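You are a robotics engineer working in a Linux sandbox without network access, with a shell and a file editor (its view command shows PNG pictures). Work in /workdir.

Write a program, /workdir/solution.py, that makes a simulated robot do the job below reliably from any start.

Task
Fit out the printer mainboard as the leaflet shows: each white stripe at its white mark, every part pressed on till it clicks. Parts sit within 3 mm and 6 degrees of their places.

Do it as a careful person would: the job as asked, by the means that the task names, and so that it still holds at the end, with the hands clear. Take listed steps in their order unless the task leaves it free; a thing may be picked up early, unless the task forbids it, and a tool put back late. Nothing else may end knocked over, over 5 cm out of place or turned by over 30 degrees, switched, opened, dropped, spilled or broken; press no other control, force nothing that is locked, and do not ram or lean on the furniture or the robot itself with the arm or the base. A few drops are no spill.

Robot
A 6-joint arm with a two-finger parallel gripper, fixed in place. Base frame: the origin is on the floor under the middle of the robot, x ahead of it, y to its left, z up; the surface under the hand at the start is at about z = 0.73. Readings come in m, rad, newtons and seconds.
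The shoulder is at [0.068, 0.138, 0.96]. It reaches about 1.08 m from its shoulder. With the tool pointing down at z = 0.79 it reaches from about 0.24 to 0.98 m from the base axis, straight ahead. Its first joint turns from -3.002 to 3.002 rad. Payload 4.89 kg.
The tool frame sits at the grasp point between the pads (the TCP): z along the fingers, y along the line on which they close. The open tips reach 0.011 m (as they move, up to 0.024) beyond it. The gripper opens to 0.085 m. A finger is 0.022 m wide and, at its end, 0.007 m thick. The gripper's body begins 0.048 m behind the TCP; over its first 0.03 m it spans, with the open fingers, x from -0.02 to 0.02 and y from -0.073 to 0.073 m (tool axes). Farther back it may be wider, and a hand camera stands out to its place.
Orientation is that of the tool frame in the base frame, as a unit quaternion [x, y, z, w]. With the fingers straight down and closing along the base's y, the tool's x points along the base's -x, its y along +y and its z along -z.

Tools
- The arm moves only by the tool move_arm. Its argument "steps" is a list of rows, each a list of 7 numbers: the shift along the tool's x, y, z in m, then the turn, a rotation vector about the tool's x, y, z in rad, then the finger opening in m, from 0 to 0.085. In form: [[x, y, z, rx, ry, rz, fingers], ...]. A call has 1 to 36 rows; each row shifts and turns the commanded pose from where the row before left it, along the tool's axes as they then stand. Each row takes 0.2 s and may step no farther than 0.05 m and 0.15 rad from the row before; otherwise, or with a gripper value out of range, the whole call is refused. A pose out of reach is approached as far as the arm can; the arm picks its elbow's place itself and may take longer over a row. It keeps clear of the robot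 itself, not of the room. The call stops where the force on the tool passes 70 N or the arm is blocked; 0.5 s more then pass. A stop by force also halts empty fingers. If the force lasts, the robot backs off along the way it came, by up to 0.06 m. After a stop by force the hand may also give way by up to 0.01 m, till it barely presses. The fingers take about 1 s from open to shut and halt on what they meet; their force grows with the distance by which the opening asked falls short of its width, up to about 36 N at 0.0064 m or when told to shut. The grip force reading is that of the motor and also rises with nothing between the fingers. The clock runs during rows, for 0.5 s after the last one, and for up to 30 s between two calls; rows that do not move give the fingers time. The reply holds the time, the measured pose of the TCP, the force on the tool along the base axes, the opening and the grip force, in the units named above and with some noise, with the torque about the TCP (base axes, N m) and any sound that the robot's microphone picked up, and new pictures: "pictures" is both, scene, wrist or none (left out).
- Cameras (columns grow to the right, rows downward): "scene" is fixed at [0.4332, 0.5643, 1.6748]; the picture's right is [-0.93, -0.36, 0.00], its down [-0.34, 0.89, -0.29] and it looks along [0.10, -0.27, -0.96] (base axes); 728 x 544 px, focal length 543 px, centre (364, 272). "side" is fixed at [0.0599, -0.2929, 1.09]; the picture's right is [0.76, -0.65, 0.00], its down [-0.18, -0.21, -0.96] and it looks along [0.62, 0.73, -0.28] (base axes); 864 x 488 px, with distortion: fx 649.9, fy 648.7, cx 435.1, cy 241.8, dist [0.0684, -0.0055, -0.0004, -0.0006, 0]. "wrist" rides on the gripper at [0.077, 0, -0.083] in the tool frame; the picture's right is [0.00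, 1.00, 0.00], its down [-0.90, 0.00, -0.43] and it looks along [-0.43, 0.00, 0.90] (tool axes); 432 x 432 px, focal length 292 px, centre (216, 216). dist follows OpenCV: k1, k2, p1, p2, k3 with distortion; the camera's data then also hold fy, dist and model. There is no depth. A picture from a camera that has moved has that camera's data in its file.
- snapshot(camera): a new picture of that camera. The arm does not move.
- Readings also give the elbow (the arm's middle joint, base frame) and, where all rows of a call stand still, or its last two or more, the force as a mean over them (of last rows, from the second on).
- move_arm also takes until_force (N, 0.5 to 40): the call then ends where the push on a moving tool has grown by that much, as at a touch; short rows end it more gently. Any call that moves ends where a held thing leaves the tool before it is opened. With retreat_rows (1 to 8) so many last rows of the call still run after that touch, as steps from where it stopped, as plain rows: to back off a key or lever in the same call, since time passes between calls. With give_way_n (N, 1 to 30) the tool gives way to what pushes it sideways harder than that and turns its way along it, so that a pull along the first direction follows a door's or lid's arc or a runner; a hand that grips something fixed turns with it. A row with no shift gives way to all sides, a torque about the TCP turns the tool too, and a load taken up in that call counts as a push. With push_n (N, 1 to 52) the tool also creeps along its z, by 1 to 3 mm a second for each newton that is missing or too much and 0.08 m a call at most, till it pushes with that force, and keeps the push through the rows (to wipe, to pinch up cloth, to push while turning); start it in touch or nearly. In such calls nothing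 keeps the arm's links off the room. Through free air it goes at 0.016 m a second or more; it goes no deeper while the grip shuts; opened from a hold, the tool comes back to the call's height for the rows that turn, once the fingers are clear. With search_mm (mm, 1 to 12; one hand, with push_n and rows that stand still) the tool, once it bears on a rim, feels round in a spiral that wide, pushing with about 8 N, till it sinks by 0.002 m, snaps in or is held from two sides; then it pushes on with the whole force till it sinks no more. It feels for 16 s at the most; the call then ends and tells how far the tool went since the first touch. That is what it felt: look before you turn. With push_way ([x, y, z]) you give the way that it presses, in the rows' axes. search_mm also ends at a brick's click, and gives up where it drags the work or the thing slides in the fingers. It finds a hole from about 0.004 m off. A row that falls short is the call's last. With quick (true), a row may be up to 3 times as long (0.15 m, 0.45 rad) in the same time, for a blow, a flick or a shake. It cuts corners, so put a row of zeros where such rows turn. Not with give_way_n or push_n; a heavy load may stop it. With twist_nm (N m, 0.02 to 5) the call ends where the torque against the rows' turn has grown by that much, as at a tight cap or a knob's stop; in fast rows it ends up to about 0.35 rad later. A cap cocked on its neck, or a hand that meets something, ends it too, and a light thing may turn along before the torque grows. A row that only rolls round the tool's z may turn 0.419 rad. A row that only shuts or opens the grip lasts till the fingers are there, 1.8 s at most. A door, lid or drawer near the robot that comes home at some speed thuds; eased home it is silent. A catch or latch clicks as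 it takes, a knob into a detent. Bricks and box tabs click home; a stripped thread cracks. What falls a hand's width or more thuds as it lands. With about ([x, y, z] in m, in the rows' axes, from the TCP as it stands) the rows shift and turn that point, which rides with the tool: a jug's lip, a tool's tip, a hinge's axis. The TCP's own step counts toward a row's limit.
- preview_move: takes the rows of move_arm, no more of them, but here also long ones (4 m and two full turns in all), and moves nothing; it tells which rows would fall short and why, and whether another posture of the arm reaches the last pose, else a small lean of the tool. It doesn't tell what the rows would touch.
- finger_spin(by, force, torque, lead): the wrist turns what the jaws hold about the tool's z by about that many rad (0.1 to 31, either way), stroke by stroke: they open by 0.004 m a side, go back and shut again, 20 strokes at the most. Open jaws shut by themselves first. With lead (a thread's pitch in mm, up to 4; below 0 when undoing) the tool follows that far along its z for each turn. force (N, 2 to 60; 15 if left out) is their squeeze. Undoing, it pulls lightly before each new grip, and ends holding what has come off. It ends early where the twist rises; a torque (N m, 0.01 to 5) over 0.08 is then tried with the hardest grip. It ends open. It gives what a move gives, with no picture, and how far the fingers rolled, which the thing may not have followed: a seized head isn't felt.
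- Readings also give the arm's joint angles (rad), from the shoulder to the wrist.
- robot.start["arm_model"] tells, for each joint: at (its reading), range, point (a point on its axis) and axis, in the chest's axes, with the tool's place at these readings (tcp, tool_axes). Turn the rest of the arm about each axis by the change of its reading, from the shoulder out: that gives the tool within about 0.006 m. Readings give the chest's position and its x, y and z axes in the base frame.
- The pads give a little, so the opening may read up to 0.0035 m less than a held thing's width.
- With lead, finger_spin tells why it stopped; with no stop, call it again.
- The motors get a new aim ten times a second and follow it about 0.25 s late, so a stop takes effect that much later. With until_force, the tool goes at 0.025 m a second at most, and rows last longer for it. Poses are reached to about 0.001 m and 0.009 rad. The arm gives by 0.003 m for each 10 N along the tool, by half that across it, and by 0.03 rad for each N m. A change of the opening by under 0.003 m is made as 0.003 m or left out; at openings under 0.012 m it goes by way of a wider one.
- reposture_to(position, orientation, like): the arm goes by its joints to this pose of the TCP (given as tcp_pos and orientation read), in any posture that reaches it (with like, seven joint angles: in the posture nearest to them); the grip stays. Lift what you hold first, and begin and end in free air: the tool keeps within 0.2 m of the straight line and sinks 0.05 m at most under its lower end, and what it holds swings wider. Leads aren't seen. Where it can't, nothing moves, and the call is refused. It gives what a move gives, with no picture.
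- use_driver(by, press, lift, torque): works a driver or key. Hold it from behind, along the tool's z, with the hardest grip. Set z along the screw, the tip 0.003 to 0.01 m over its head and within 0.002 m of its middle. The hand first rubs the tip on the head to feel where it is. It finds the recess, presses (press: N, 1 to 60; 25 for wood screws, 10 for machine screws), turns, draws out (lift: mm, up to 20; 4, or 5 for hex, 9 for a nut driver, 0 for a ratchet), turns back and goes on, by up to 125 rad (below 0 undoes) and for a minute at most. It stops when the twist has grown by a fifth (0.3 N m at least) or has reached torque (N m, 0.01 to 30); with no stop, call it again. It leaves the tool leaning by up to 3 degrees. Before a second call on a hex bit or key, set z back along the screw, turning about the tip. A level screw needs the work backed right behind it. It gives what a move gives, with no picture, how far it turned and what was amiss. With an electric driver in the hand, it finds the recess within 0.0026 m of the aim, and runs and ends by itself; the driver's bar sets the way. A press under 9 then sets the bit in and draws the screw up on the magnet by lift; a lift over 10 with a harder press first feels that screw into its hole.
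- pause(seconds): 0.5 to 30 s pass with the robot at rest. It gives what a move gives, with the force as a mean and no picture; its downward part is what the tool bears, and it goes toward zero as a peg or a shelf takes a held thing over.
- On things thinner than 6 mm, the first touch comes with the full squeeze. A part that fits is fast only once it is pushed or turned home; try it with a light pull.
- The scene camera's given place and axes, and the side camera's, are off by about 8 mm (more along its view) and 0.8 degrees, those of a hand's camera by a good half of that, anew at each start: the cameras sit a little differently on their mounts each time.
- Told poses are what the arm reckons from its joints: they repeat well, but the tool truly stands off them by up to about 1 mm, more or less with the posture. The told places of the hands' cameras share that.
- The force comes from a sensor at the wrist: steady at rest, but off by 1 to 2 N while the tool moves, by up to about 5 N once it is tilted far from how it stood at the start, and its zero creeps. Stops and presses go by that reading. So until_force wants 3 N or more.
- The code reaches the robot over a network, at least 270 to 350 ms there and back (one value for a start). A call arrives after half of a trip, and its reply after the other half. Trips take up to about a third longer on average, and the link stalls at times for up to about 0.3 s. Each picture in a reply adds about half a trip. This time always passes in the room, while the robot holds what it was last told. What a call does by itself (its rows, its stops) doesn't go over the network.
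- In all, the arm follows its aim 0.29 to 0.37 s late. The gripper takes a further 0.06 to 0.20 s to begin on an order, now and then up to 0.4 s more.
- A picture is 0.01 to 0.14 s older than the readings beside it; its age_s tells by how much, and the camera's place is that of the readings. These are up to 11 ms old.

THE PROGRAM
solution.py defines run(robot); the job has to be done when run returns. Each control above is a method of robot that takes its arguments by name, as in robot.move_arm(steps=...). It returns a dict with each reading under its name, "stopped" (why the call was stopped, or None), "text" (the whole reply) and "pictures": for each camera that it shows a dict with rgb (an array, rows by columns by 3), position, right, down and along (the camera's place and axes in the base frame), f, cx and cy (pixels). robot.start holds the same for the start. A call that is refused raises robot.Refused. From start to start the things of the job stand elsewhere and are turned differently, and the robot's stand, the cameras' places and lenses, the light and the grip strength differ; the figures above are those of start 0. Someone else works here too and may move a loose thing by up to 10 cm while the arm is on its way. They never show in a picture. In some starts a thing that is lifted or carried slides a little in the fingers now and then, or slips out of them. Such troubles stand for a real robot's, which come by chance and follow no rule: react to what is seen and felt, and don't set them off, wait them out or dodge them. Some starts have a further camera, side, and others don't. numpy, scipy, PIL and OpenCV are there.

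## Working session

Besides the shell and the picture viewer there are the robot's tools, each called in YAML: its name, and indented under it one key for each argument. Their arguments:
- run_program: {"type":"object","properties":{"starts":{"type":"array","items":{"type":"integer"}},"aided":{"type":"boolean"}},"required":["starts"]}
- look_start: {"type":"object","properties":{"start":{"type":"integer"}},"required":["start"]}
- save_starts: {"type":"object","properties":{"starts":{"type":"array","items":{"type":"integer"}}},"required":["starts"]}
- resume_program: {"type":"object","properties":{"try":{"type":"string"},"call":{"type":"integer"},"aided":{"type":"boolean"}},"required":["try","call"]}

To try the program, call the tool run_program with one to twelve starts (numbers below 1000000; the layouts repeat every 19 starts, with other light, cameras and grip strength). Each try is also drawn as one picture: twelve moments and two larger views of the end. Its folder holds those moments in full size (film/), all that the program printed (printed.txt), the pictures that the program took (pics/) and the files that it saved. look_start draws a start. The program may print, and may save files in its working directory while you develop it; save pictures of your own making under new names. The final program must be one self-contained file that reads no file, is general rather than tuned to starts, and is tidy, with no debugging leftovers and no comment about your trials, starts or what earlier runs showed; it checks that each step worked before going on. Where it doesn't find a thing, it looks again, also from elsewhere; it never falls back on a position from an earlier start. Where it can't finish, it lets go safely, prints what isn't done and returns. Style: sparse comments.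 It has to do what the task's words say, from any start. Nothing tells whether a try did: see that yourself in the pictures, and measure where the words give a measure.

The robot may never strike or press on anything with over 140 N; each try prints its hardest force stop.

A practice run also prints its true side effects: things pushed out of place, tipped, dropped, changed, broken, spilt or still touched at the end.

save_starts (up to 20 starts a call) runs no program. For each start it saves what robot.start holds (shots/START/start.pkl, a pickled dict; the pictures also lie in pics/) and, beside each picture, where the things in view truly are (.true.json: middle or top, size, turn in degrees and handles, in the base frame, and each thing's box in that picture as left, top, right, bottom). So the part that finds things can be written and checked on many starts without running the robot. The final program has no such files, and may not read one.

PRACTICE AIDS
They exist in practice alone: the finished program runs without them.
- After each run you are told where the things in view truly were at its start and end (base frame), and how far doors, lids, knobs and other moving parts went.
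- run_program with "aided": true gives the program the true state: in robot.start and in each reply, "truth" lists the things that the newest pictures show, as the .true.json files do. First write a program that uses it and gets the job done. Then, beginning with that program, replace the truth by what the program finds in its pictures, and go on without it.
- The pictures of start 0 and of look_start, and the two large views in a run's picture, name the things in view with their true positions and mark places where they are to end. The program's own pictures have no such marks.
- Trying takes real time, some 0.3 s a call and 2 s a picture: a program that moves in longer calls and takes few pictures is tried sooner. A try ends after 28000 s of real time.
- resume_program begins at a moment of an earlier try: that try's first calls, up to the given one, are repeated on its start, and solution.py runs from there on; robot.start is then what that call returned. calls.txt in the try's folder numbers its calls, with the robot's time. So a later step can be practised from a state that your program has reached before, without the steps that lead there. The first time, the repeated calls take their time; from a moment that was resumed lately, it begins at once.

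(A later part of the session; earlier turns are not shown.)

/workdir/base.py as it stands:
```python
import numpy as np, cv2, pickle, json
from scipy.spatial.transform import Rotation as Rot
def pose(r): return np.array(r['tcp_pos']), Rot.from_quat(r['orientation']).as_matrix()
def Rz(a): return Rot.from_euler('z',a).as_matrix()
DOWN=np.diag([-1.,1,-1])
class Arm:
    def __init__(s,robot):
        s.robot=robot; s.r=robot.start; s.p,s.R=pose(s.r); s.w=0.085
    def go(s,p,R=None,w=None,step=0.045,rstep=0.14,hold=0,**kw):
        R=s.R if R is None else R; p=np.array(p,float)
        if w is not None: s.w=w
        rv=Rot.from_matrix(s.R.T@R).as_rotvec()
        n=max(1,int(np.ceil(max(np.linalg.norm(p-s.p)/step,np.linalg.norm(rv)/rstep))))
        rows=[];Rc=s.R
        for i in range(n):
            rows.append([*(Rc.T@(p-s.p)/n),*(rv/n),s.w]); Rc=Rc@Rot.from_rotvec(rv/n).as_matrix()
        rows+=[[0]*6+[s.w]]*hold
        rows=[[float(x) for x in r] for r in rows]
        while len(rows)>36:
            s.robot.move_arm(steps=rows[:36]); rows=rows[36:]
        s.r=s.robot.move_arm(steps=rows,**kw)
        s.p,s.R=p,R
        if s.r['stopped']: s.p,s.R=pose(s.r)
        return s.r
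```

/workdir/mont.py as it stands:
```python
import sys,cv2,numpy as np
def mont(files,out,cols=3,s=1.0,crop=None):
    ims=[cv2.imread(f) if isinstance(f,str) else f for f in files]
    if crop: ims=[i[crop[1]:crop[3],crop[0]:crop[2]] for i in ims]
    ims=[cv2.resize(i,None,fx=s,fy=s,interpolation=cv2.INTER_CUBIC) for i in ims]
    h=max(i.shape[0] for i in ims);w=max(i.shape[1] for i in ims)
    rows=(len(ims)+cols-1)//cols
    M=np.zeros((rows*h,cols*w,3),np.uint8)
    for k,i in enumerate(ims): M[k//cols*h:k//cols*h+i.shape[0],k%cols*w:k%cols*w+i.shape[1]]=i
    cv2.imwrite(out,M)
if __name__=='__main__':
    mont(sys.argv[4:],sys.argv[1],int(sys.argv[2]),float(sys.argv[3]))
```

run_program:
  starts: [0]
  aided: true

```text
start 0: the program ran to its end; ended at 276 s after 86 calls; force stops 0; side effects: none; picture: runs/003_start0/film.png
truly, at the start (base frame, m): stepper driver middle [0.708, 0.534, 0.747], turned -78.0 degrees; stepper driver middle [0.711, 0.47, 0.747], turned 38.0 degrees; stepper driver middle [0.614, 0.552, 0.747], turned 96.0 degrees; stepper driver middle [0.54, 0.583, 0.741], turned 100.0 degrees; terminal block middle [0.586, 0.495, 0.748], turned 71.0 degrees; bed relay middle [0.728, 0.42, 0.75], turned -76.0 degrees; radio module middle [0.552, 0.018, 0.746], turned -94.0 degrees; fan bridge middle [0.729, 0.28, 0.759], turned -90.0 degrees; printer mainboard middle [0.613, 0.28, 0.747], turned -90.0 degrees; printer spares board middle [0.635, 0.28, 0.737], turned -90.0 degrees; yellow bench cloth middle [0.706, -0.183, 0.749], its own corners [[0.642, -0.116, 0.739], [0.691, -0.187, 0.73], [0.679, -0.229, 0.742], [0.76, -0.112, 0.731]], 25% lying open; mainboard leaflet middle [0.927, 0.212, 0.863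], turned -103.0 degrees
truly, at the end (base frame, m): stepper driver middle [0.708, 0.534, 0.747], turned -78.0 degrees; stepper driver middle [0.665, 0.516, 0.747], turned 35.0 degrees; stepper driver middle [0.614, 0.552, 0.747], turned 96.0 degrees; stepper driver middle [0.54, 0.583, 0.741], turned 100.0 degrees; terminal block middle [0.586, 0.495, 0.748], turned 71.0 degrees; bed relay middle [0.728, 0.42, 0.75], turned -76.0 degrees; radio module middle [0.552, 0.018, 0.746], turned -94.0 degrees; fan bridge middle [0.729, 0.28, 0.759], turned -90.0 degrees; printer mainboard middle [0.613, 0.28, 0.747], turned -90.0 degrees; yellow bench cloth middle [0.706, -0.183, 0.749], its own corners [[0.642, -0.116, 0.739], [0.691, -0.187, 0.73], [0.679, -0.229, 0.742], [0.76, -0.112, 0.731]], 25% lying open; printer spares board middle [0.635, 0.28, 0.737], turned -90.0 degrees
time_s: 254.5
tcp_pos: [0.6203, 0.0815, 0.7685]
orientation: [-0.002, 1.0, 0.003, -0.008]
force: [-0.1, -0.3, 0.7]
mean force: [0.0, -0.42, 0.42]
moment: [0.05, 0.0, 0.02]
gripper_width: 0.0
finger_force: 28.8
joint angles: [-0.098, 0.538, 0.0, 1.958, 2.48, 1.566, -0.101]
elbow: [0.277, -0.014, 1.325]
joints allow a turn about the tool's z of: [3.142, -2.967]
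chest position: [-0.0, 0.0001, 0.96]
chest axes: [[1.0, 0.0, 0.0], [0.0, 1.0, 0.0], [0.0, 0.0, 1.0]]
time_s: 257.3
tcp_pos: [0.6207, 0.0818, 0.7631]
orientation: [-0.002, 1.0, 0.003, -0.008]
force: [0.0, -0.7, 1.1]
moment: [0.11, 0.02, 0.02]
gripper_width: 0.0
finger_force: 29.2
joint angles: [-0.096, 0.548, 0.0, 1.958, 2.492, 1.566, -0.101]
elbow: [0.281, -0.0139, 1.3231]
joints allow a turn about the tool's z of: [3.142, -2.967]
chest position: [-0.0, 0.0001, 0.96]
chest axes: [[1.0, 0.0, 0.0], [0.0, 1.0, 0.0], [0.0, 0.0, 1.0]]
stopped in row 9: the force on the tool changed by as much as was asked; the commanded pose now lies on the row's line, as far along as the tool got
time_s: 258.7
tcp_pos: [0.6207, 0.0818, 0.7631]
orientation: [-0.002, 1.0, 0.003, -0.008]
force: [-0.1, -0.7, 1.0]
mean force: [-0.09, -0.61, 0.92]
moment: [0.09, 0.0, 0.01]
gripper_width: 0.0
finger_force: 29.0
joint angles: [-0.096, 0.548, 0.0, 1.958, 2.492, 1.566, -0.101]
elbow: [0.281, -0.0139, 1.3231]
chest position: [-0.0, 0.0001, 0.96]
chest axes: [[1.0, 0.0, 0.0], [0.0, 1.0, 0.0], [0.0, 0.0, 1.0]]
```

```bash
ls /workdir/runs
```

```text
002_start0
003_start0
```

```bash
cd /workdir; cat > ba.py <<'E'
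import pickle,cv2,numpy as np
from base import *
from scipy.optimize import least_squares
np.set_printoptions(precision=4,suppress=True,linewidth=200)
L=pickle.load(open('runs/003_start0/log.pkl','rb'))
def cam(pic,d=np.zeros(7)):
    R=np.array([pic['right'],pic['down'],pic['along']]).T
    U,_,V=np.linalg.svd(R); R=U@V
    return np.array(pic['position'])+R@d[:3],R@Rot.from_rotvec(d[3:6]).as_matrix(),pic['f']*(1+d[6]),np.array([pic['cx'],pic['cy']])-0.5
def proj(c,P):
    q=(P-c[0])@c[1]; return q[...,:2]/q[...,2:]*c[2]+c[3]
def back(c,uv,z):
    d=np.c_[(uv-c[3])/c[2],np.ones(len(uv))]@c[1].T
    return c[0]+d*((z-c[0][2])/d[:,2:])
if __name__=='__main__':
    V=[r['pictures']['wrist'] for n,r in L if n.startswith('board')]
    obs=[]
    for k,p in enumerate(V):
        im=p['rgb'].astype(float); c=cam(p)
        s=im[...,0]-im[...,2]
        m=((s>45)&(im[...,1]>150)&(im[...,0]>150)).astype(np.uint8)
        n,lab,st,ce=cv2.connectedComponentsWithStats(m)
        W=back(c,ce,0.7465)
        for i in range(1,n):
            dist=np.linalg.norm(W[i]-c[0]); 
            cs=abs((W[i]-c[0])[2])/dist; dz=(W[i]-c[0])@c[1][:,2]
            ar=st[i,4]/(c[2]**2*cs*dist/dz**3)*1e6
            if abs(W[i,0]-0.613)<0.06 and abs(W[i,1]-0.28)<0.093 and 12<ar<28:
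                mm=cv2.dilate((lab==i).astype(np.uint8),np.ones((3,3)))>0
                red=im[...,0]; w=np.clip((red-np.percentile(red[mm],10))/(np.percentile(red[lab==i],50)-np.percentile(red[mm],10)),0,1)*mm
                yy,xx=np.mgrid[:432,:432]
                obs.append((k,np.array([(w*xx).sum(),(w*yy).sum()])/w.sum(),W[i],ar))
    from scipy.cluster.hierarchy import fclusterdata
    d=np.zeros(7)
    W=np.array([o[2] for o in obs if o[0]==0]); 
    print(len(obs),len(W))
    for it in range(3):
        Wo=np.array([back(cam(V[o[0]],d),o[1][None],0.7465)[0] for o in obs])
        D=np.linalg.norm(Wo[:,None,:2]-W[None,:,:2],axis=2); idx=D.argmin(1); ok=D.min(1)<(0.007,0.003,0.0012)[it]
        O=[(o[0],o[1],i) for o,i,g in zip(obs,idx,ok) if g]
        ks=np.array([o[0] for o in O]);uv=np.array([o[1] for o in O]);ii=np.array([o[2] for o in O])
        def res(x,free=False):
            d=x[:7]*[1,1,1,1,1,1,free]; P=np.c_[x[8:].reshape(-1,2),np.full(len(W),x[7])]
            out=np.zeros_like(uv)
            for k in range(len(V)): out[ks==k]=proj(cam(V[k],d),P[ii[ks==k]])-uv[ks==k]
            return out.ravel()
        for free in (True,False):
            s=least_squares(res,np.r_[d,0.7465,W[:,:2].ravel()],loss='soft_l1',f_scale=0.3,args=(free,),x_scale=0.001)
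            print(len(O),s.x[:8],np.sqrt(np.mean(s.fun**2)),np.median(abs(s.fun)))
        d=s.x[:7]*[1,1,1,1,1,1,0]; W=np.c_[s.x[8:].reshape(-1,2),np.full(len(W),s.x[7])]
    r=s.fun.reshape(-1,2)
    for k in range(len(V)): print(k,(ks==k).sum(),r[ks==k].mean(0),r[ks==k].std(0))
    np.save('d0.npy',d)
E
python3 ba.py; python3 - <<'E'
import pickle,numpy as np
import sys; sys.path.insert(0,'/workdir')
from base import *
np.set_printoptions(precision=4,suppress=True,linewidth=200)
L=pickle.load(open('/workdir/runs/003_start0/log.pkl','rb'))
for n,r in L[:22:2]:
    p,R=pose(r); w=r['pictures']['wrist']
    print(n,R.T@(w['position']-p),R.T@w['along'],R.T@w['right'],r['orientation'],r['joint angles'])
print(L[-1][1].keys())
E
```

```text
199 15
173 [-0.0013 -0.0018  0.0057 -0.003  -0.0051 -0.0073 -0.0006  0.7469] 0.20780171226156627 0.11594158676781774
173 [-0.0013 -0.0018  0.0056 -0.003  -0.005  -0.0073 -0.0014  0.7469] 0.20809140398773476 0.11474116721241501
173 [-0.0013 -0.0018  0.0057 -0.003  -0.0051 -0.0073 -0.0006  0.7469] 0.20780171224244134 0.11594158647885422
173 [-0.0013 -0.0018  0.0056 -0.003  -0.005  -0.0073 -0.0044  0.7469] 0.2080914040140056 0.11474116874190088
173 [-0.0013 -0.0018  0.0057 -0.003  -0.0051 -0.0073 -0.0006  0.7469] 0.20780171222571286 0.11594158894710915
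173 [-0.0013 -0.0018  0.0056 -0.003  -0.005  -0.0073 -0.0017  0.7469] 0.20809140400905796 0.11474116839882242
0 15 [0.2314 0.075 ] [0.171 0.091]
1 9 [-0.2705  0.0676] [0.0718 0.0738]
2 9 [-0.5143  0.0145] [0.0698 0.0845]
3 12 [-0.1275  0.0423] [0.0706 0.0954]
4 12 [ 0.0384 -0.1182] [0.0974 0.1263]
5 3 [0.0799 0.0468] [0.0736 0.0513]
6 7 [-0.1199 -0.4326] [0.0313 0.1089]
7 13 [0.1362 0.0709] [0.087  0.0532]
8 14 [0.1823 0.0357] [0.0523 0.0833]
9 6 [0.2333 0.0842] [0.1154 0.1838]
10 15 [ 0.0113 -0.0622] [0.0997 0.1413]
11 10 [-0.1974 -0.0481] [0.0812 0.0743]
12 5 [-0.4519  0.2051] [0.0813 0.1278]
13 7 [ 0.1291 -0.0479] [0.1568 0.1539]
14 10 [ 0.0941 -0.0623] [0.1136 0.0686]
15 6 [-0.5265  0.1254] [0.1119 0.0893]
16 9 [ 0.0618 -0.0085] [0.1432 0.2   ]
17 7 [ 0.1597 -0.0207] [0.095  0.1145]
18 2 [-0.1158 -0.1118] [0.0845 0.0072]
19 2 [ 0.0825 -0.1492] [0.0386 0.105 ]
board [ 0.076  -0.0001 -0.0825] [-0.4287 -0.0029  0.9035] [-0.0013  1.      0.0025] [0.0, 1.0, 0.0, 0.001] [0.258, 0.438, 0.0, 1.798, 2.238, 1.573, 0.258]
board [ 0.0765  0.0001 -0.0825] [-0.4294 -0.0029  0.9031] [-0.0013  1.      0.0025] [-0.001, 0.985, 0.001, 0.174] [0.312, 0.417, 0.0, 2.108, 2.859, 1.676, 0.293]
board [ 0.0764  0.0004 -0.0825] [-0.4314 -0.0004  0.9022] [0.0001 1.     0.0004] [0.634, 0.754, -0.11, 0.133] [0.447, 0.602, 0.0, 1.623, 2.133, 1.906, 1.859]
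board [ 0.0761  0.0008 -0.0827] [-0.4317 -0.0028  0.902 ] [-0.0022  1.      0.0021] [0.627, 0.749, 0.14, -0.163] [0.023, 0.417, 0.0, 1.827, 2.178, 1.141, 1.401]
board [ 0.0771 -0.0008 -0.0827] [-0.4291  0.0011  0.9033] [-0.0007  1.     -0.0015] [0.708, -0.707, -0.001, -0.001] [0.208, 0.419, 0.0, 1.77, 2.189, 1.567, -1.367]
board [ 0.0775  0.0005 -0.0826] [-0.431   0.      0.9023] [-0.0027  1.     -0.0013] [0.996, -0.085, 0.0, 0.0] [0.239, 0.496, 0.0, 1.705, 2.201, 1.571, -2.731]
boardc [ 0.076  0.    -0.083] [-0.4291 -0.0022  0.9033] [-0.002   1.      0.0015] [-0.003, 0.976, 0.002, -0.217] [0.26, 0.906, 0.0, 1.126, 1.607, 1.459, 0.23]
boardc [ 0.076  -0.0003 -0.0827] [-0.4296 -0.0028  0.903 ] [-0.0022  1.      0.0021] [0.001, 0.976, 0.003, -0.217] [0.279, 0.794, 0.0, 1.34, 1.714, 1.449, 0.255]
boardc [ 0.0765 -0.0002 -0.0826] [-0.43   -0.0033  0.9028] [-0.0005  1.      0.0034] [0.0, 0.976, 0.002, 0.218] [0.379, 0.623, 0.0, 1.939, 2.976, 1.726, 0.347]
boardc [ 0.0766 -0.0001 -0.0825] [-0.4296 -0.0034  0.9029] [-0.0005  1.      0.0035] [0.0, 0.976, 0.002, 0.218] [0.419, 0.56, 0.0, 2.072, 3.039, 1.742, 0.384]
bridge [ 0.0763  0.0001 -0.0824] [-0.4295 -0.0029  0.903 ] [-0.0022  1.      0.0021] [0.001, 0.985, 0.002, 0.173] [0.243, 0.651, 0.0, 1.728, 2.719, 1.649, 0.232]
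dict_keys(['stopped', 'text', 'taken', 'truth', 'pictures'])
```

```bash
cd /workdir; python3 - <<'E'
from ba import *
A=[];b=[];Ar=[];br=[]
M0=np.array([[0,1,0],[-0.9027,0,-0.4303],[-0.4303,0,0.9027]]).T
out=[]
for n,r in L:
    if 'wrist' not in r['pictures']: continue
    p,R=pose(r); c=cam(r['pictures']['wrist'])
    e=Rot.from_matrix(c[1]@M0.T@R.T).as_rotvec()
    Rc=c[1]@M0.T
    dp=c[0]-Rc@np.array([0.077,0,-0.0826])-p
    out.append(np.r_[dp,e]*1000)
    if len(out)%4==0: print(n,r['time_s'],r['joint angles'],np.round(out[-1],1))
out=np.array(out);print(out.mean(0),out.std(0))
print(L[-1][1]['taken'],L[-1][1]['text'], L[0][1].keys())
E
```

```text
board 13.5 [0.293, 0.461, 0.0, 1.703, 2.161, 1.569, 1.686] [ 0.6 -0.5  0.1 -2.4  0.7 -2.9]
board 26.7 [0.272, 0.278, 0.0, 1.81, 2.087, 1.571, 0.272] [ 0.7 -0.3 -0.3 -1.3  0.8 -1. ]
board 41.2 [0.45, 0.599, 0.0, 1.492, 1.89, 1.963, -1.086] [ 0.5 -0.3  0.1 -2.7  2.5 -1.4]
boardc 52.5 [0.141, 0.717, 0.0, 1.485, 1.77, 1.506, 0.129] [ 0.7 -0.4  0.  -2.9  0.8 -0.4]
boardc 62.8 [0.222, 0.494, 0.0, 2.232, 3.156, 1.662, 0.202] [ 0.3 -0.5 -0.  -3.2  0.2 -1.8]
bridge 76.1 [0.349, 0.707, 0.0, 1.614, 2.653, 1.689, 0.33] [ 0.6 -0.6 -0.  -0.9  1.8 -1.9]
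bridge 89.2 [0.101, 0.791, 0.0, 1.271, 1.888, 1.548, 0.098] [ 0.8 -0.4 -0.1 -0.7  0.4 -2.6]
relay 109.2 [0.342, 1.176, 0.0, 0.543, 1.389, 1.452, 0.325] [ 0.9 -0.4 -0.2 -2.1  1.  -1.7]
drv 132.1 [0.496, 0.869, 0.0, 1.316, 2.417, 1.693, 0.48] [ 0.7 -0.4 -0.1 -2.5 -0.6 -1.8]
drv 153.5 [0.663, 1.0, 0.0, 0.929, 1.73, 1.74, 2.423] [ 0.6 -0.4  0.1 -1.1  1.4 -2.1]
drv 168.4 [0.627, 0.873, 0.0, 1.216, 2.084, 1.566, -2.162] [ 0.5 -0.2  0.2 -1.8  0.7 -1.7]
drv 190.6 [0.635, 0.778, 0.0, 1.489, 2.416, 1.349, -0.918] [ 0.8 -0.3 -0.3 -2.3  0.4 -1.4]
term 212.1 [0.492, 0.951, 0.0, 1.04, 1.676, 1.401, 0.466] [ 0.9 -0.5 -0.2 -3.   0.3 -1.3]
radio 235.0 [-0.271, 0.351, 0.0, 2.337, 2.923, 1.501, -0.269] [ 0.6 -0.7 -0.1 -1.7  2.1 -2.1]
closed 252.4 [-0.098, 0.478, 0.0, 1.944, 2.407, 1.566, -0.101] [ 0.8 -0.5 -0.1 -0.5  0.2 -1.5]
[ 0.624  -0.4294 -0.0353 -1.7726  0.8761 -1.528 ] [0.1854 0.1682 0.1795 0.799  0.8054 0.7902]
 taken dict_keys(['stopped', 'text', 'time_s', 'tcp_pos', 'orientation', 'force', 'mean force', 'moment', 'gripper_width', 'finger_force', 'joint angles', 'elbow', "joints allow a turn about the tool's z of", 'chest position', 'chest axes', 'truth', 'pictures'])
```

```bash
cd /workdir; cat > ortho.py <<'E'
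from ba import *
d0=np.load('d0.npy')
def ortho(pic,c,O,ex,ey,xr,yr,s,grid=5,d=None):
    # xr,yr in mm along ex, ey; s px/mm; image: ex right, ey up
    xs=(np.arange(int((xr[1]-xr[0])*s))+.5)/s+xr[0]; ys=yr[1]-(np.arange(int((yr[1]-yr[0])*s))+.5)/s
    P=np.array(O)+xs[None,:,None]*np.array(ex)*1e-3+ys[:,None,None]*np.array(ey)*1e-3
    uv=proj(c,P).astype(np.float32)
    im=cv2.remap(pic['rgb'][...,::-1].copy(),uv[...,0],uv[...,1],cv2.INTER_CUBIC)
    return im
def grid(im,xr,yr,s,g=10):
    im=im.copy()
    for x in range(int(np.ceil(xr[0]/g))*g,int(xr[1])+1,g):
        u=int((x-xr[0])*s); im[::4,min(u,im.shape[1]-1)]=(255,0,255); cv2.putText(im,str(x),(u+2,12),0,0.4,(0,0,255),1)
    for y in range(int(np.ceil(yr[0]/g))*g,int(yr[1])+1,g):
        v=int((yr[1]-y)*s); im[min(v,im.shape[0]-1),::4]=(255,0,255); cv2.putText(im,str(y),(2,v-2),0,0.4,(0,0,255),1)
    return im
if __name__=='__main__':
    V=[r['pictures']['wrist'] for n,r in L if n.startswith('board')]
    xr,yr,s=(-115,115),(-80,80),7
    ims=[ortho(p,cam(p,d0),[0.613,0.28,0.747],[0,-1,0],[1,0,0],xr,yr,s) for p in V[:12]]
    cv2.imwrite('v/a.png',grid(np.median(ims,0).astype(np.uint8),xr,yr,s))
E
python3 ortho.py
```

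```text
(no output)
```

View /workdir/v/a.png

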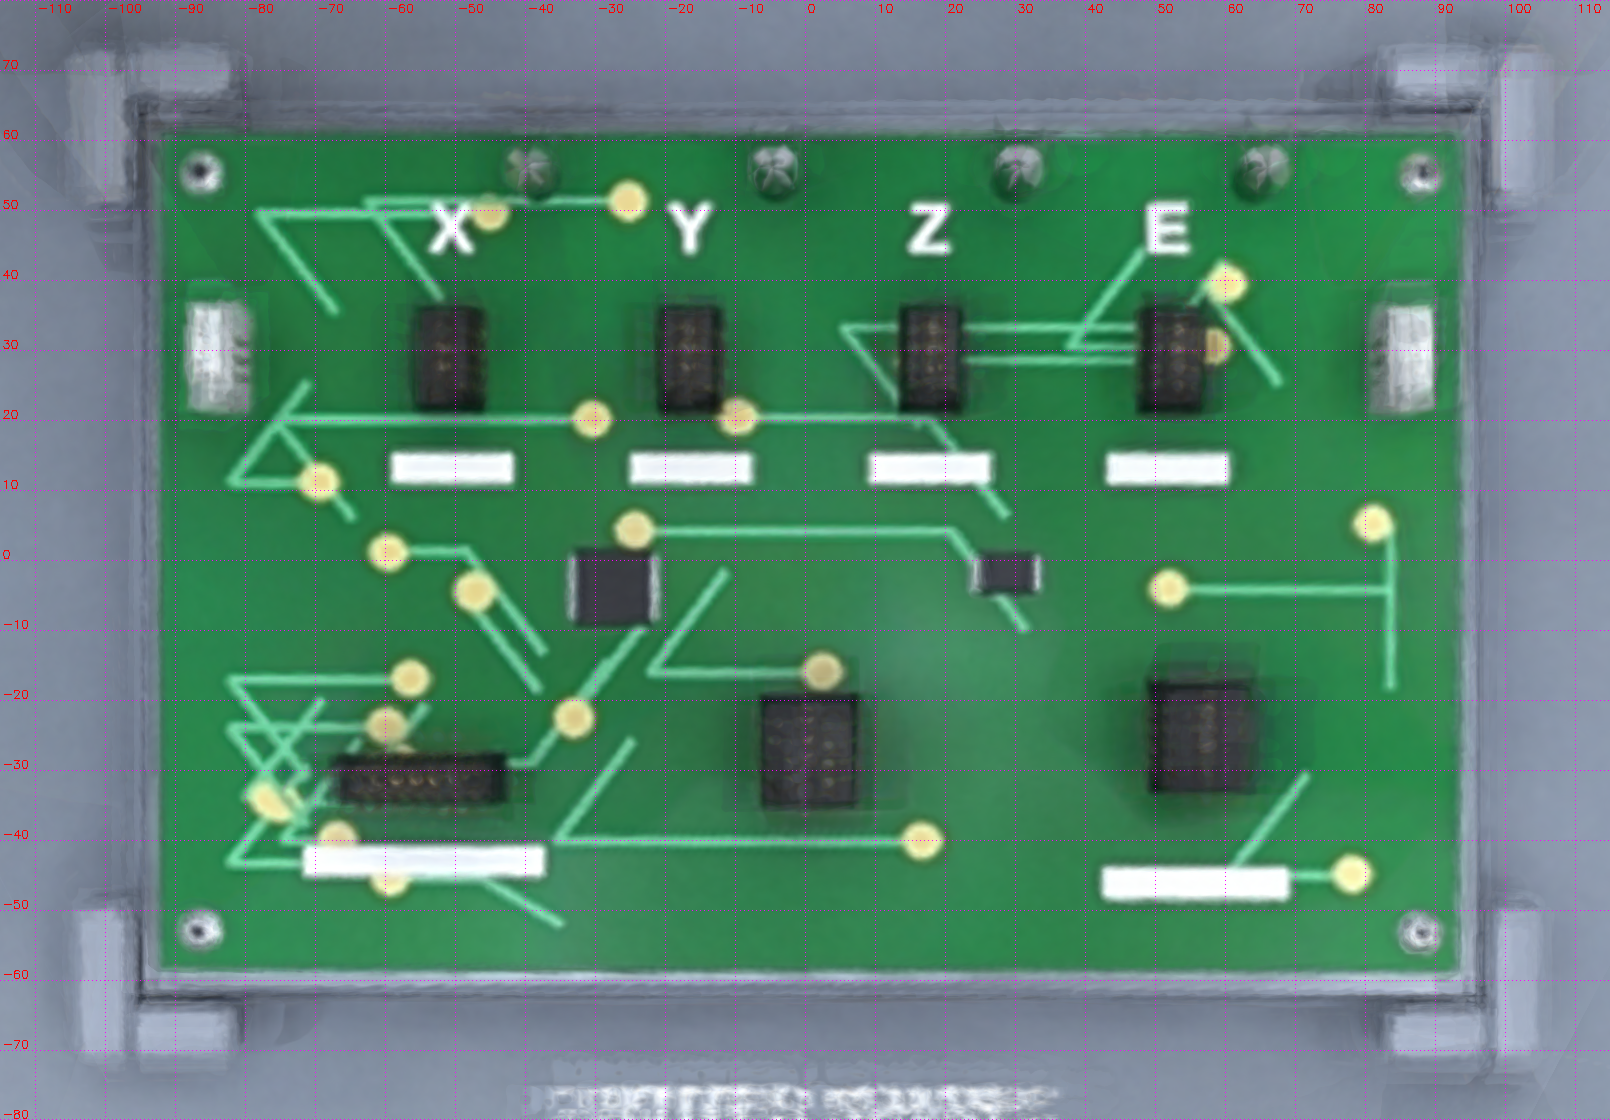

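```bash
cd /workdir; python3 - <<'E'
from ortho import *
from mont import mont
ims=[r['pictures']['wrist']['rgb'][::-1,::-1,::-1].copy() for n,r in L if n in('drv','term','radio')]
mont(ims[5:],'v/a.png',5,3.2,crop=(160,160,272,272))
ims=[r['pictures']['wrist']['rgb'][::-1,::-1,::-1].copy() for n,r in L if n in('bridge',)]
mont([ims[i] for i in (0,2,3,5)],'v/b.png',2,2.4,crop=(66,116,366,316))
E
```

```text
(no output)
```

View /workdir/v/a.png

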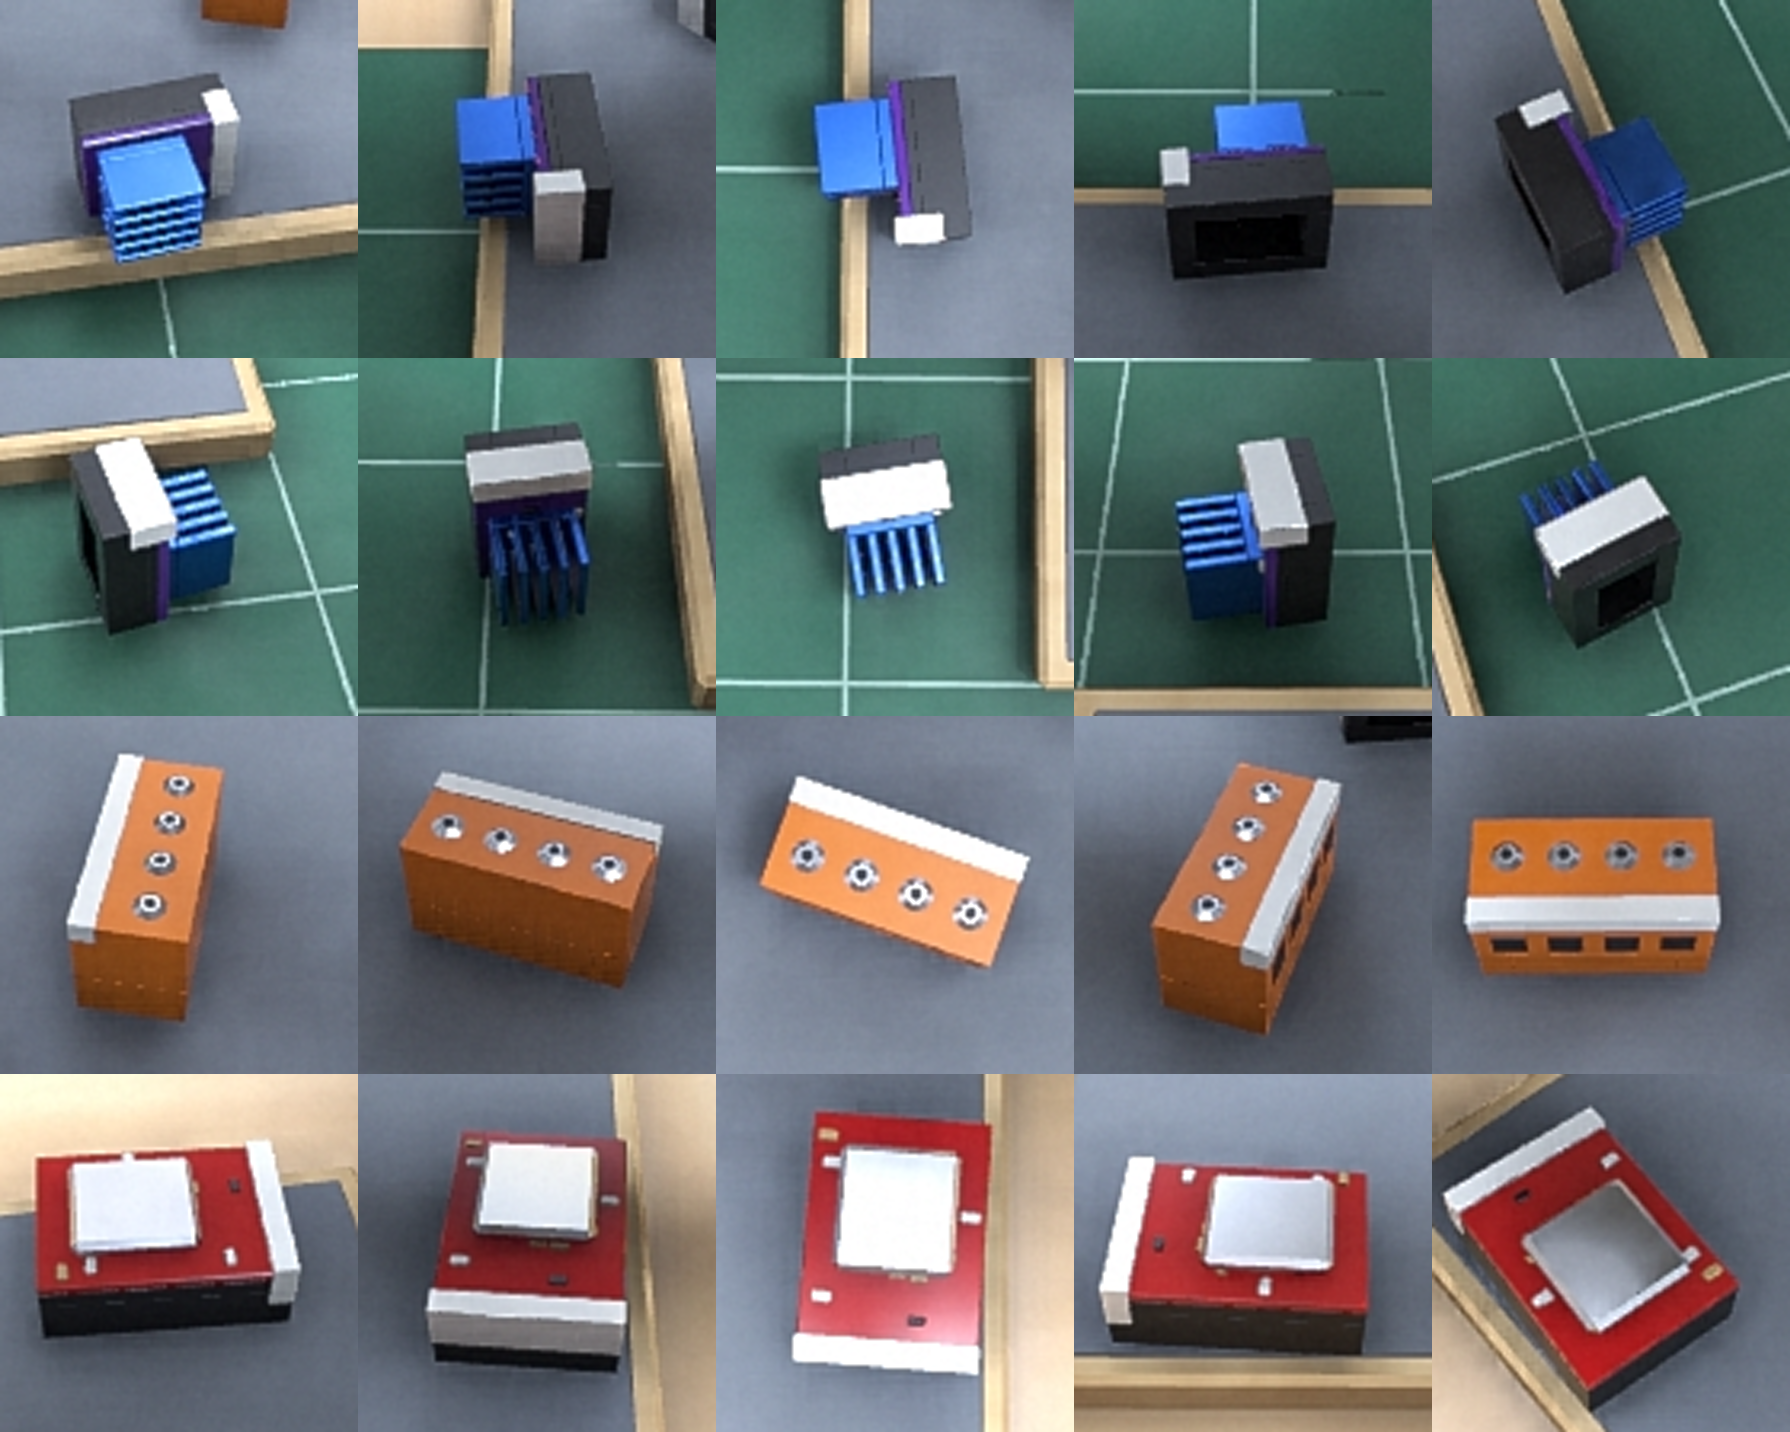

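View /workdir/v/b.png

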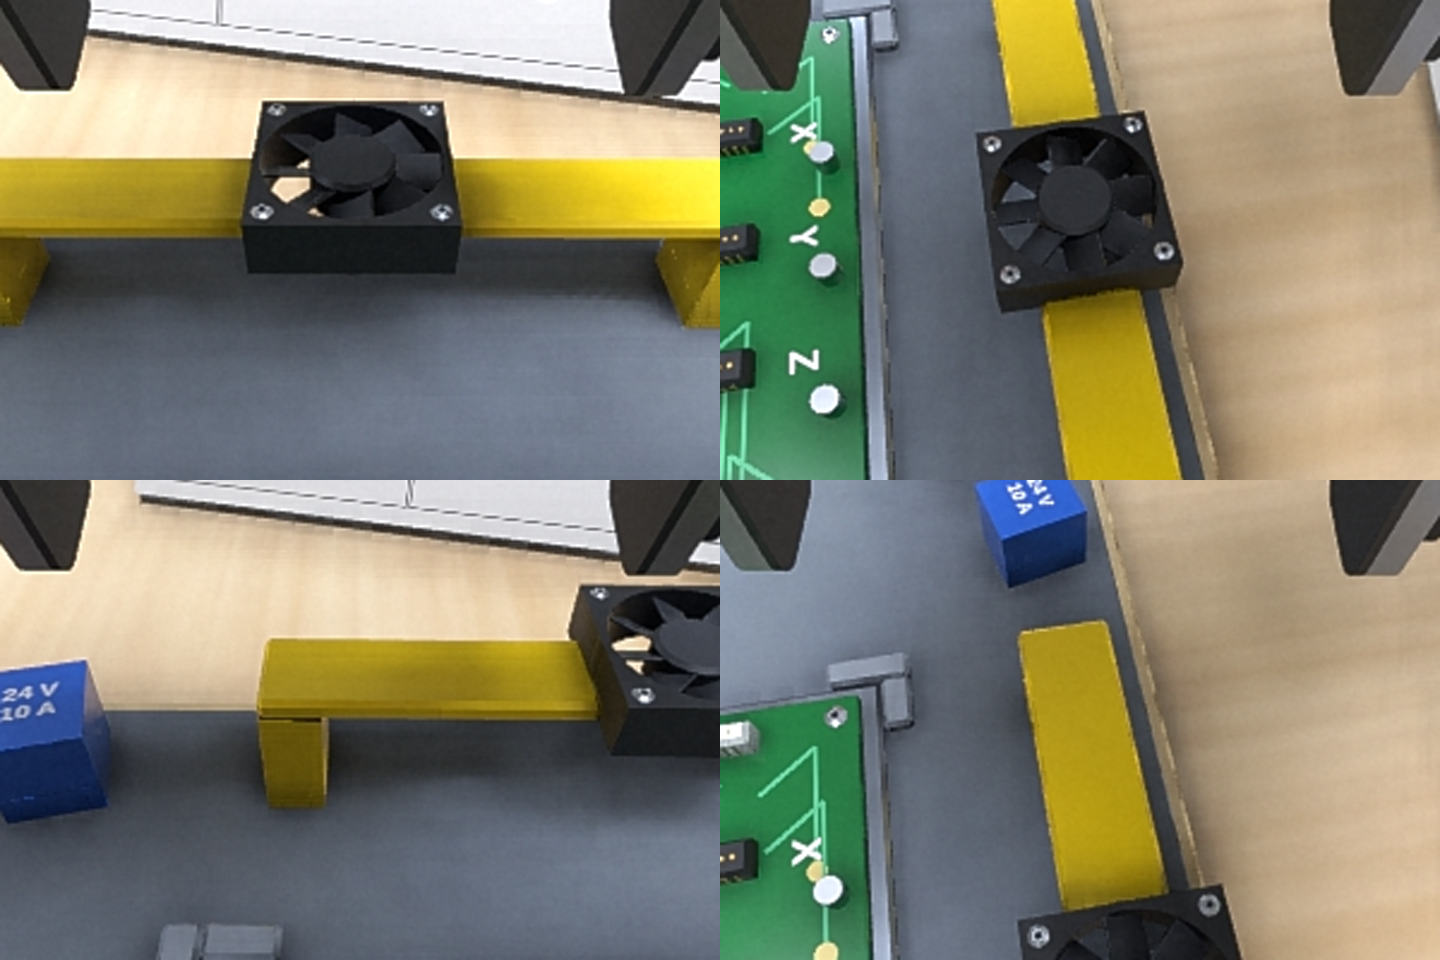

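```bash
cd /workdir; cat > dims.py <<'E'
from ortho import *
from mont import mont
from scipy.ndimage import map_coordinates
def edges(boxes,step=1.2e-3):
    I=[];F=[];D=[]
    for b,(lo,hi) in enumerate(boxes):
        for ax in range(3):
            n=max(1,int((hi[ax]-lo[ax]-1.5e-3)/step)); a,c=(ax+1)%3,(ax+2)%3
            m=min(0.3,0.8e-3/(hi[ax]-lo[ax]))
            for u in (0,1):
                for v in (0,1):
                    for t in (np.linspace(m,1-m,n) if n>1 else [.5]):
                        f=np.zeros(3);f[ax]=t;f[a]=u;f[c]=v;I.append(b);F.append(f);D.append(np.eye(3)[ax])
    return np.array(I),np.array(F),np.array(D)
def cast(B,eye,P):
    d=P-eye; d[abs(d)<1e-12]=1e-12
    t0=(B[None,:,0]-eye)/d[:,None];t1=(B[None,:,1]-eye)/d[:,None]
    tn=np.minimum(t0,t1).max(2);tf=np.maximum(t0,t1).min(2)
    tn[tn>tf]=np.inf
    return tn.min(1),np.where(np.isfinite(tn.min(1)),tn.argmin(1),-1)
def fit(model,p0,cls,groups,iters=10,R0=4,fixed=(),use=None):
    names=[k for k in p0 if k not in fixed]; x=np.array([p0[k] for k in names],float)
    poses=[g[0] for g in groups]
    def boxes(x): return np.array(model(**{**p0,**dict(zip(names,x))}),float).reshape(-1,3,2).transpose(0,2,1)*1e-3
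    cl=np.array(list(cls)+['bg'])
    for it in range(iters):
        B=boxes(x); I,F,D=edges(B); P=B[I,0]+F*(B[I,1]-B[I,0]); M=[]
        Rr=max(1.5,R0-it*0.5); s=np.arange(-Rr,Rr+.01,.25)
        for g,(_,pics) in enumerate(groups):
            R,t=poses[g]
            for pic in pics:
                c=cam(pic,d0); eye=R.T@(c[0]-t); ds=np.linalg.norm(P-eye,axis=1)
                n=np.cross(D,P-eye); n/=np.linalg.norm(n,axis=1)[:,None]; o=n*(ds/c[2])[:,None]
                tv,_=cast(B,eye,P); a=cl[cast(B,eye,P+o)[1]]; b=cl[cast(B,eye,P-o)[1]]
                a2=cl[cast(B,eye,P+o*.1)[1]]; b2=cl[cast(B,eye,P-o*.1)[1]]
                k=((tv-1)*ds>-1e-4)&(a!=b)&(a==a2)&(b==b2)
                uv=proj(c,P@R.T+t); tg=proj(c,(P+D*1e-4)@R.T+t)-uv; k&=np.linalg.norm(tg,axis=1)>0.05; tg/=np.linalg.norm(tg,axis=1)[:,None]; nn=tg[:,::-1]*[1,-1]
                k&=(uv>8).all(1)&(uv<424).all(1)&((uv[:,1]<265)|(abs(uv[:,0]-216)<90))
                k=np.where(k)[0]
                if not len(k): continue
                im=pic['rgb'].astype(np.float32)
                def smp(off):
                    q=(uv[k,None]+nn[k,None]*(s+off)[None,:,None]).astype(np.float32)
                    return np.mean([cv2.remap(im,(q+tg[k,None]*j)[...,0].astype(np.float32),(q+tg[k,None]*j)[...,1].astype(np.float32),cv2.INTER_CUBIC) for j in (-1,0,1)],0)
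                G=np.linalg.norm(smp(.75)-smp(-.75),axis=2); j=G.argmax(1); ok=(j>0)&(j<len(s)-1)&(G.max(1)>12)
                M.append((g,c,k[ok],uv[k[ok]]+nn[k[ok]]*s[j[ok]][:,None],nn[k[ok]],pic))
        def res(z):
            B=boxes(z[:len(x)]); P=B[I,0]+F*(B[I,1]-B[I,0]); out=[]
            for g,c,k,q,nn,_ in M:
                e=z[len(x)+6*g:len(x)+6*g+6]; R=Rot.from_rotvec(e[3:]*.05).as_matrix()@poses[g][0]; t=poses[g][1]+e[:3]*1e-3
                out.append(((proj(c,P[k]@R.T+t)-q)*nn).sum(1))
            return np.r_[np.concatenate(out),(z[:len(x)]-x)*(3 if it<2 else .3),z[len(x):]*.05]
        so=least_squares(res,np.r_[x,np.zeros(6*len(groups))],loss='cauchy',f_scale=0.6,max_nfev=8)
        z=so.x; x=z[:len(x)]
        for g in range(len(groups)):
            e=z[len(x)+6*g:len(x)+6*g+6]; poses[g]=(Rot.from_rotvec(e[3:]*.05).as_matrix()@poses[g][0],poses[g][1]+e[:3]*1e-3)
    print({k:round(float(v),2) for k,v in zip(names,x)},'med',np.median(abs(so.fun)).round(2))
    for R,t in poses: print('  ',t,Rot.from_matrix(R).as_euler('ZYX',degrees=True))
    ims=[]; B=boxes(x); P=B[I,0]+F*(B[I,1]-B[I,0])
    for g,c,k,q,nn,pic in M:
        uv=proj(c,P[k]@poses[g][0].T+poses[g][1]); im=cv2.resize(pic['rgb'][...,::-1],None,fx=3,fy=3,interpolation=cv2.INTER_CUBIC)
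        for u in uv: cv2.circle(im,tuple(np.round(u*3+1).astype(int).tolist()),1,(0,255,255) if 'yellow' not in cls else (255,0,255),-1)
        ims.append(im)
    return ims
def pics(n): return [r['pictures']['wrist'] for m,r in L if m==n]
def PZ(yaw,c,h,tilt=np.eye(3)):
    R=Rz(np.radians(yaw))@tilt; return R,np.array(c)-R@[0,0,h/2e3]+[0.0012,-0.0007,0]
if __name__=='__main__':
    out=[]
    def drv(a,b,h1,h2,s,s0,s1,h3,wx,wy0,wy1,wz0,wz1):
        return [(-a,a,-b,b,0,h1),(-a,a,-b,b,h1,h2),(-s,s,s0,s1,h2,h3),(-wx,wx,wy0,wy1,wz0,wz1)]
    D=pics('drv')
    Ra=np.array([[0,0,1],[0,1,0],[1,0,0]]).T*1.; 
    z=Rz(np.radians(96))@[1,0,0]; y=Rz(np.radians(96))@[0,-1,0]; R1=np.array([np.cross(y,z),y,z]).T
    z=Rz(np.radians(190))@[1,0,0]*1; z=z*np.cos(.17)+[0,0,-np.sin(.17)]; x=Rz(np.radians(100))@[1,0,0]; x=x if np.cross(z,x)[2]<0 else -x; R2=np.array([x,np.cross(z,x),z]).T
    o=np.array([0.0012,-0.0007,0])
    ims=fit(drv,dict(a=8.5,b=11,h1=8.5,h2=10,s=5.5,s0=-5,s1=7,h3=21,wx=8.7,wy0=-11.6,wy1=-8,wz0=4,wz1=11),['k','p','b','w'],
        [((R1,np.array([.614,.552,.7475])-R1[:,2]*.0105+o),D[5:10]),((R2,np.array([.54,.583,.741])-R2[:,2]*.0105+o),D[10:])],R0=5,iters=14); out+=ims[0:1]+ims[3:4]+ims[5:6]+ims[8:9]
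    def term(a,b,h,wx,wy0,wy1,wz0,wz1): return [(-a,a,-b,b,0,h),(-wx,wx,wy0,wy1,wz0,wz1)]
    out+=fit(term,dict(a=17,b=7.5,h=18,wx=17.2,wy0=-8,wy1=-4,wz0=15,wz1=18.4),['o','w'],[(PZ(71,[.586,.495,.748],19),pics('term'))])[3:]
    def relay(a,b,h): return [(-a,a,-b,b,0,h)]
    out+=fit(relay,dict(a=11,b=13,h=23),['b'],[(PZ(-76,[.728,.42,.7505],23),pics('relay'))])[:1]
    def radio(a,b,h1,h2,s,s0,s1,h3,wx,wy0,wy1,wz0,wz1): return drv(a,b,h1,h2,s,s0,s1,h3,wx,wy0,wy1,wz0,wz1)
    out+=fit(radio,dict(a=13,b=17.5,h1=10,h2=11.5,s=8,s0=-4,s1=13,h3=15,wx=13.2,wy0=-18,wy1=-14.5,wz0=5,wz1=12.5),['k','r','g','w'],[(PZ(-94,[.552,.018,.7465],15),pics('radio'))])[:3:2]
    mont(out,'v/a.png',5,1,crop=(480,480,820,820))
    def bridge(L,L0,b,z0,z1,f,f0,f1,lb): return [(-L,L,-b,b,z0,z1),(-L,-L0,-lb,lb,0,z0),(L0,L,-lb,lb,0,z0),(-f,f,-f,f,f0,f1)]
    out=fit(bridge,dict(L=89.5,L0=77,b=11,z0=28,z1=32,f=20,f0=24,f1=41,lb=11),['yellow']*3+['k'],[(PZ(-90,[.729,.28,.7595],41),pics('bridge')+pics('board')[:1])],R0=6,iters=14)
    mont([out[i] for i in (0,3,5,1)],'v/b.png',2,.7,crop=(150,350,1150,950))
E
python3 dims.py
```

```text
{'a': 8.69, 'b': 11.39, 'h1': 8.13, 'h2': 8.13, 's': 6.39, 's0': -3.47, 's1': 9.37, 'h3': 20.44, 'wx': 8.68, 'wy0': -11.6, 'wy1': -7.87, 'wz0': 3.87, 'wz1': 10.51} med 0.25
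   [0.6158 0.5416 0.7475] [167.7089 -89.8663 108.0034]
   [0.5509 0.5843 0.7415] [ 99.8881   0.5801 -90.7913]
{'a': 17.01, 'b': 7.85, 'h': 19.48, 'wx': 17.26, 'wy0': -8.42, 'wy1': -4.5, 'wz0': 16.34, 'wz1': 18.7} med 0.24
   [0.5873 0.4944 0.7386] [70.8829  0.2758 -0.8864]
{'a': 11.04, 'b': 12.99, 'h': 22.99} med 0.24
   [0.729  0.4194 0.7388] [-76.7204  -0.2106   0.2373]
{'a': 12.98, 'b': 17.97, 'h1': 10.77, 'h2': 11.51, 's': 7.91, 's0': -4.42, 's1': 12.51, 'h3': 14.61, 'wx': 13.21, 'wy0': -18.4, 'wy1': -14.53, 'wz0': 5.16, 'wz1': 12.26} med 0.25
   [0.553  0.0171 0.7387] [-93.8663   0.4464  -0.699 ]
{'L': 89.61, 'L0': 76.57, 'b': 11.08, 'z0': 29.08, 'z1': 31.83, 'f': 20.03, 'f0': 27.89, 'f1': 40.88, 'lb': 11.01} med 0.25
   [0.7301 0.2793 0.7389] [-90.0745  -0.0046   0.133 ]
```

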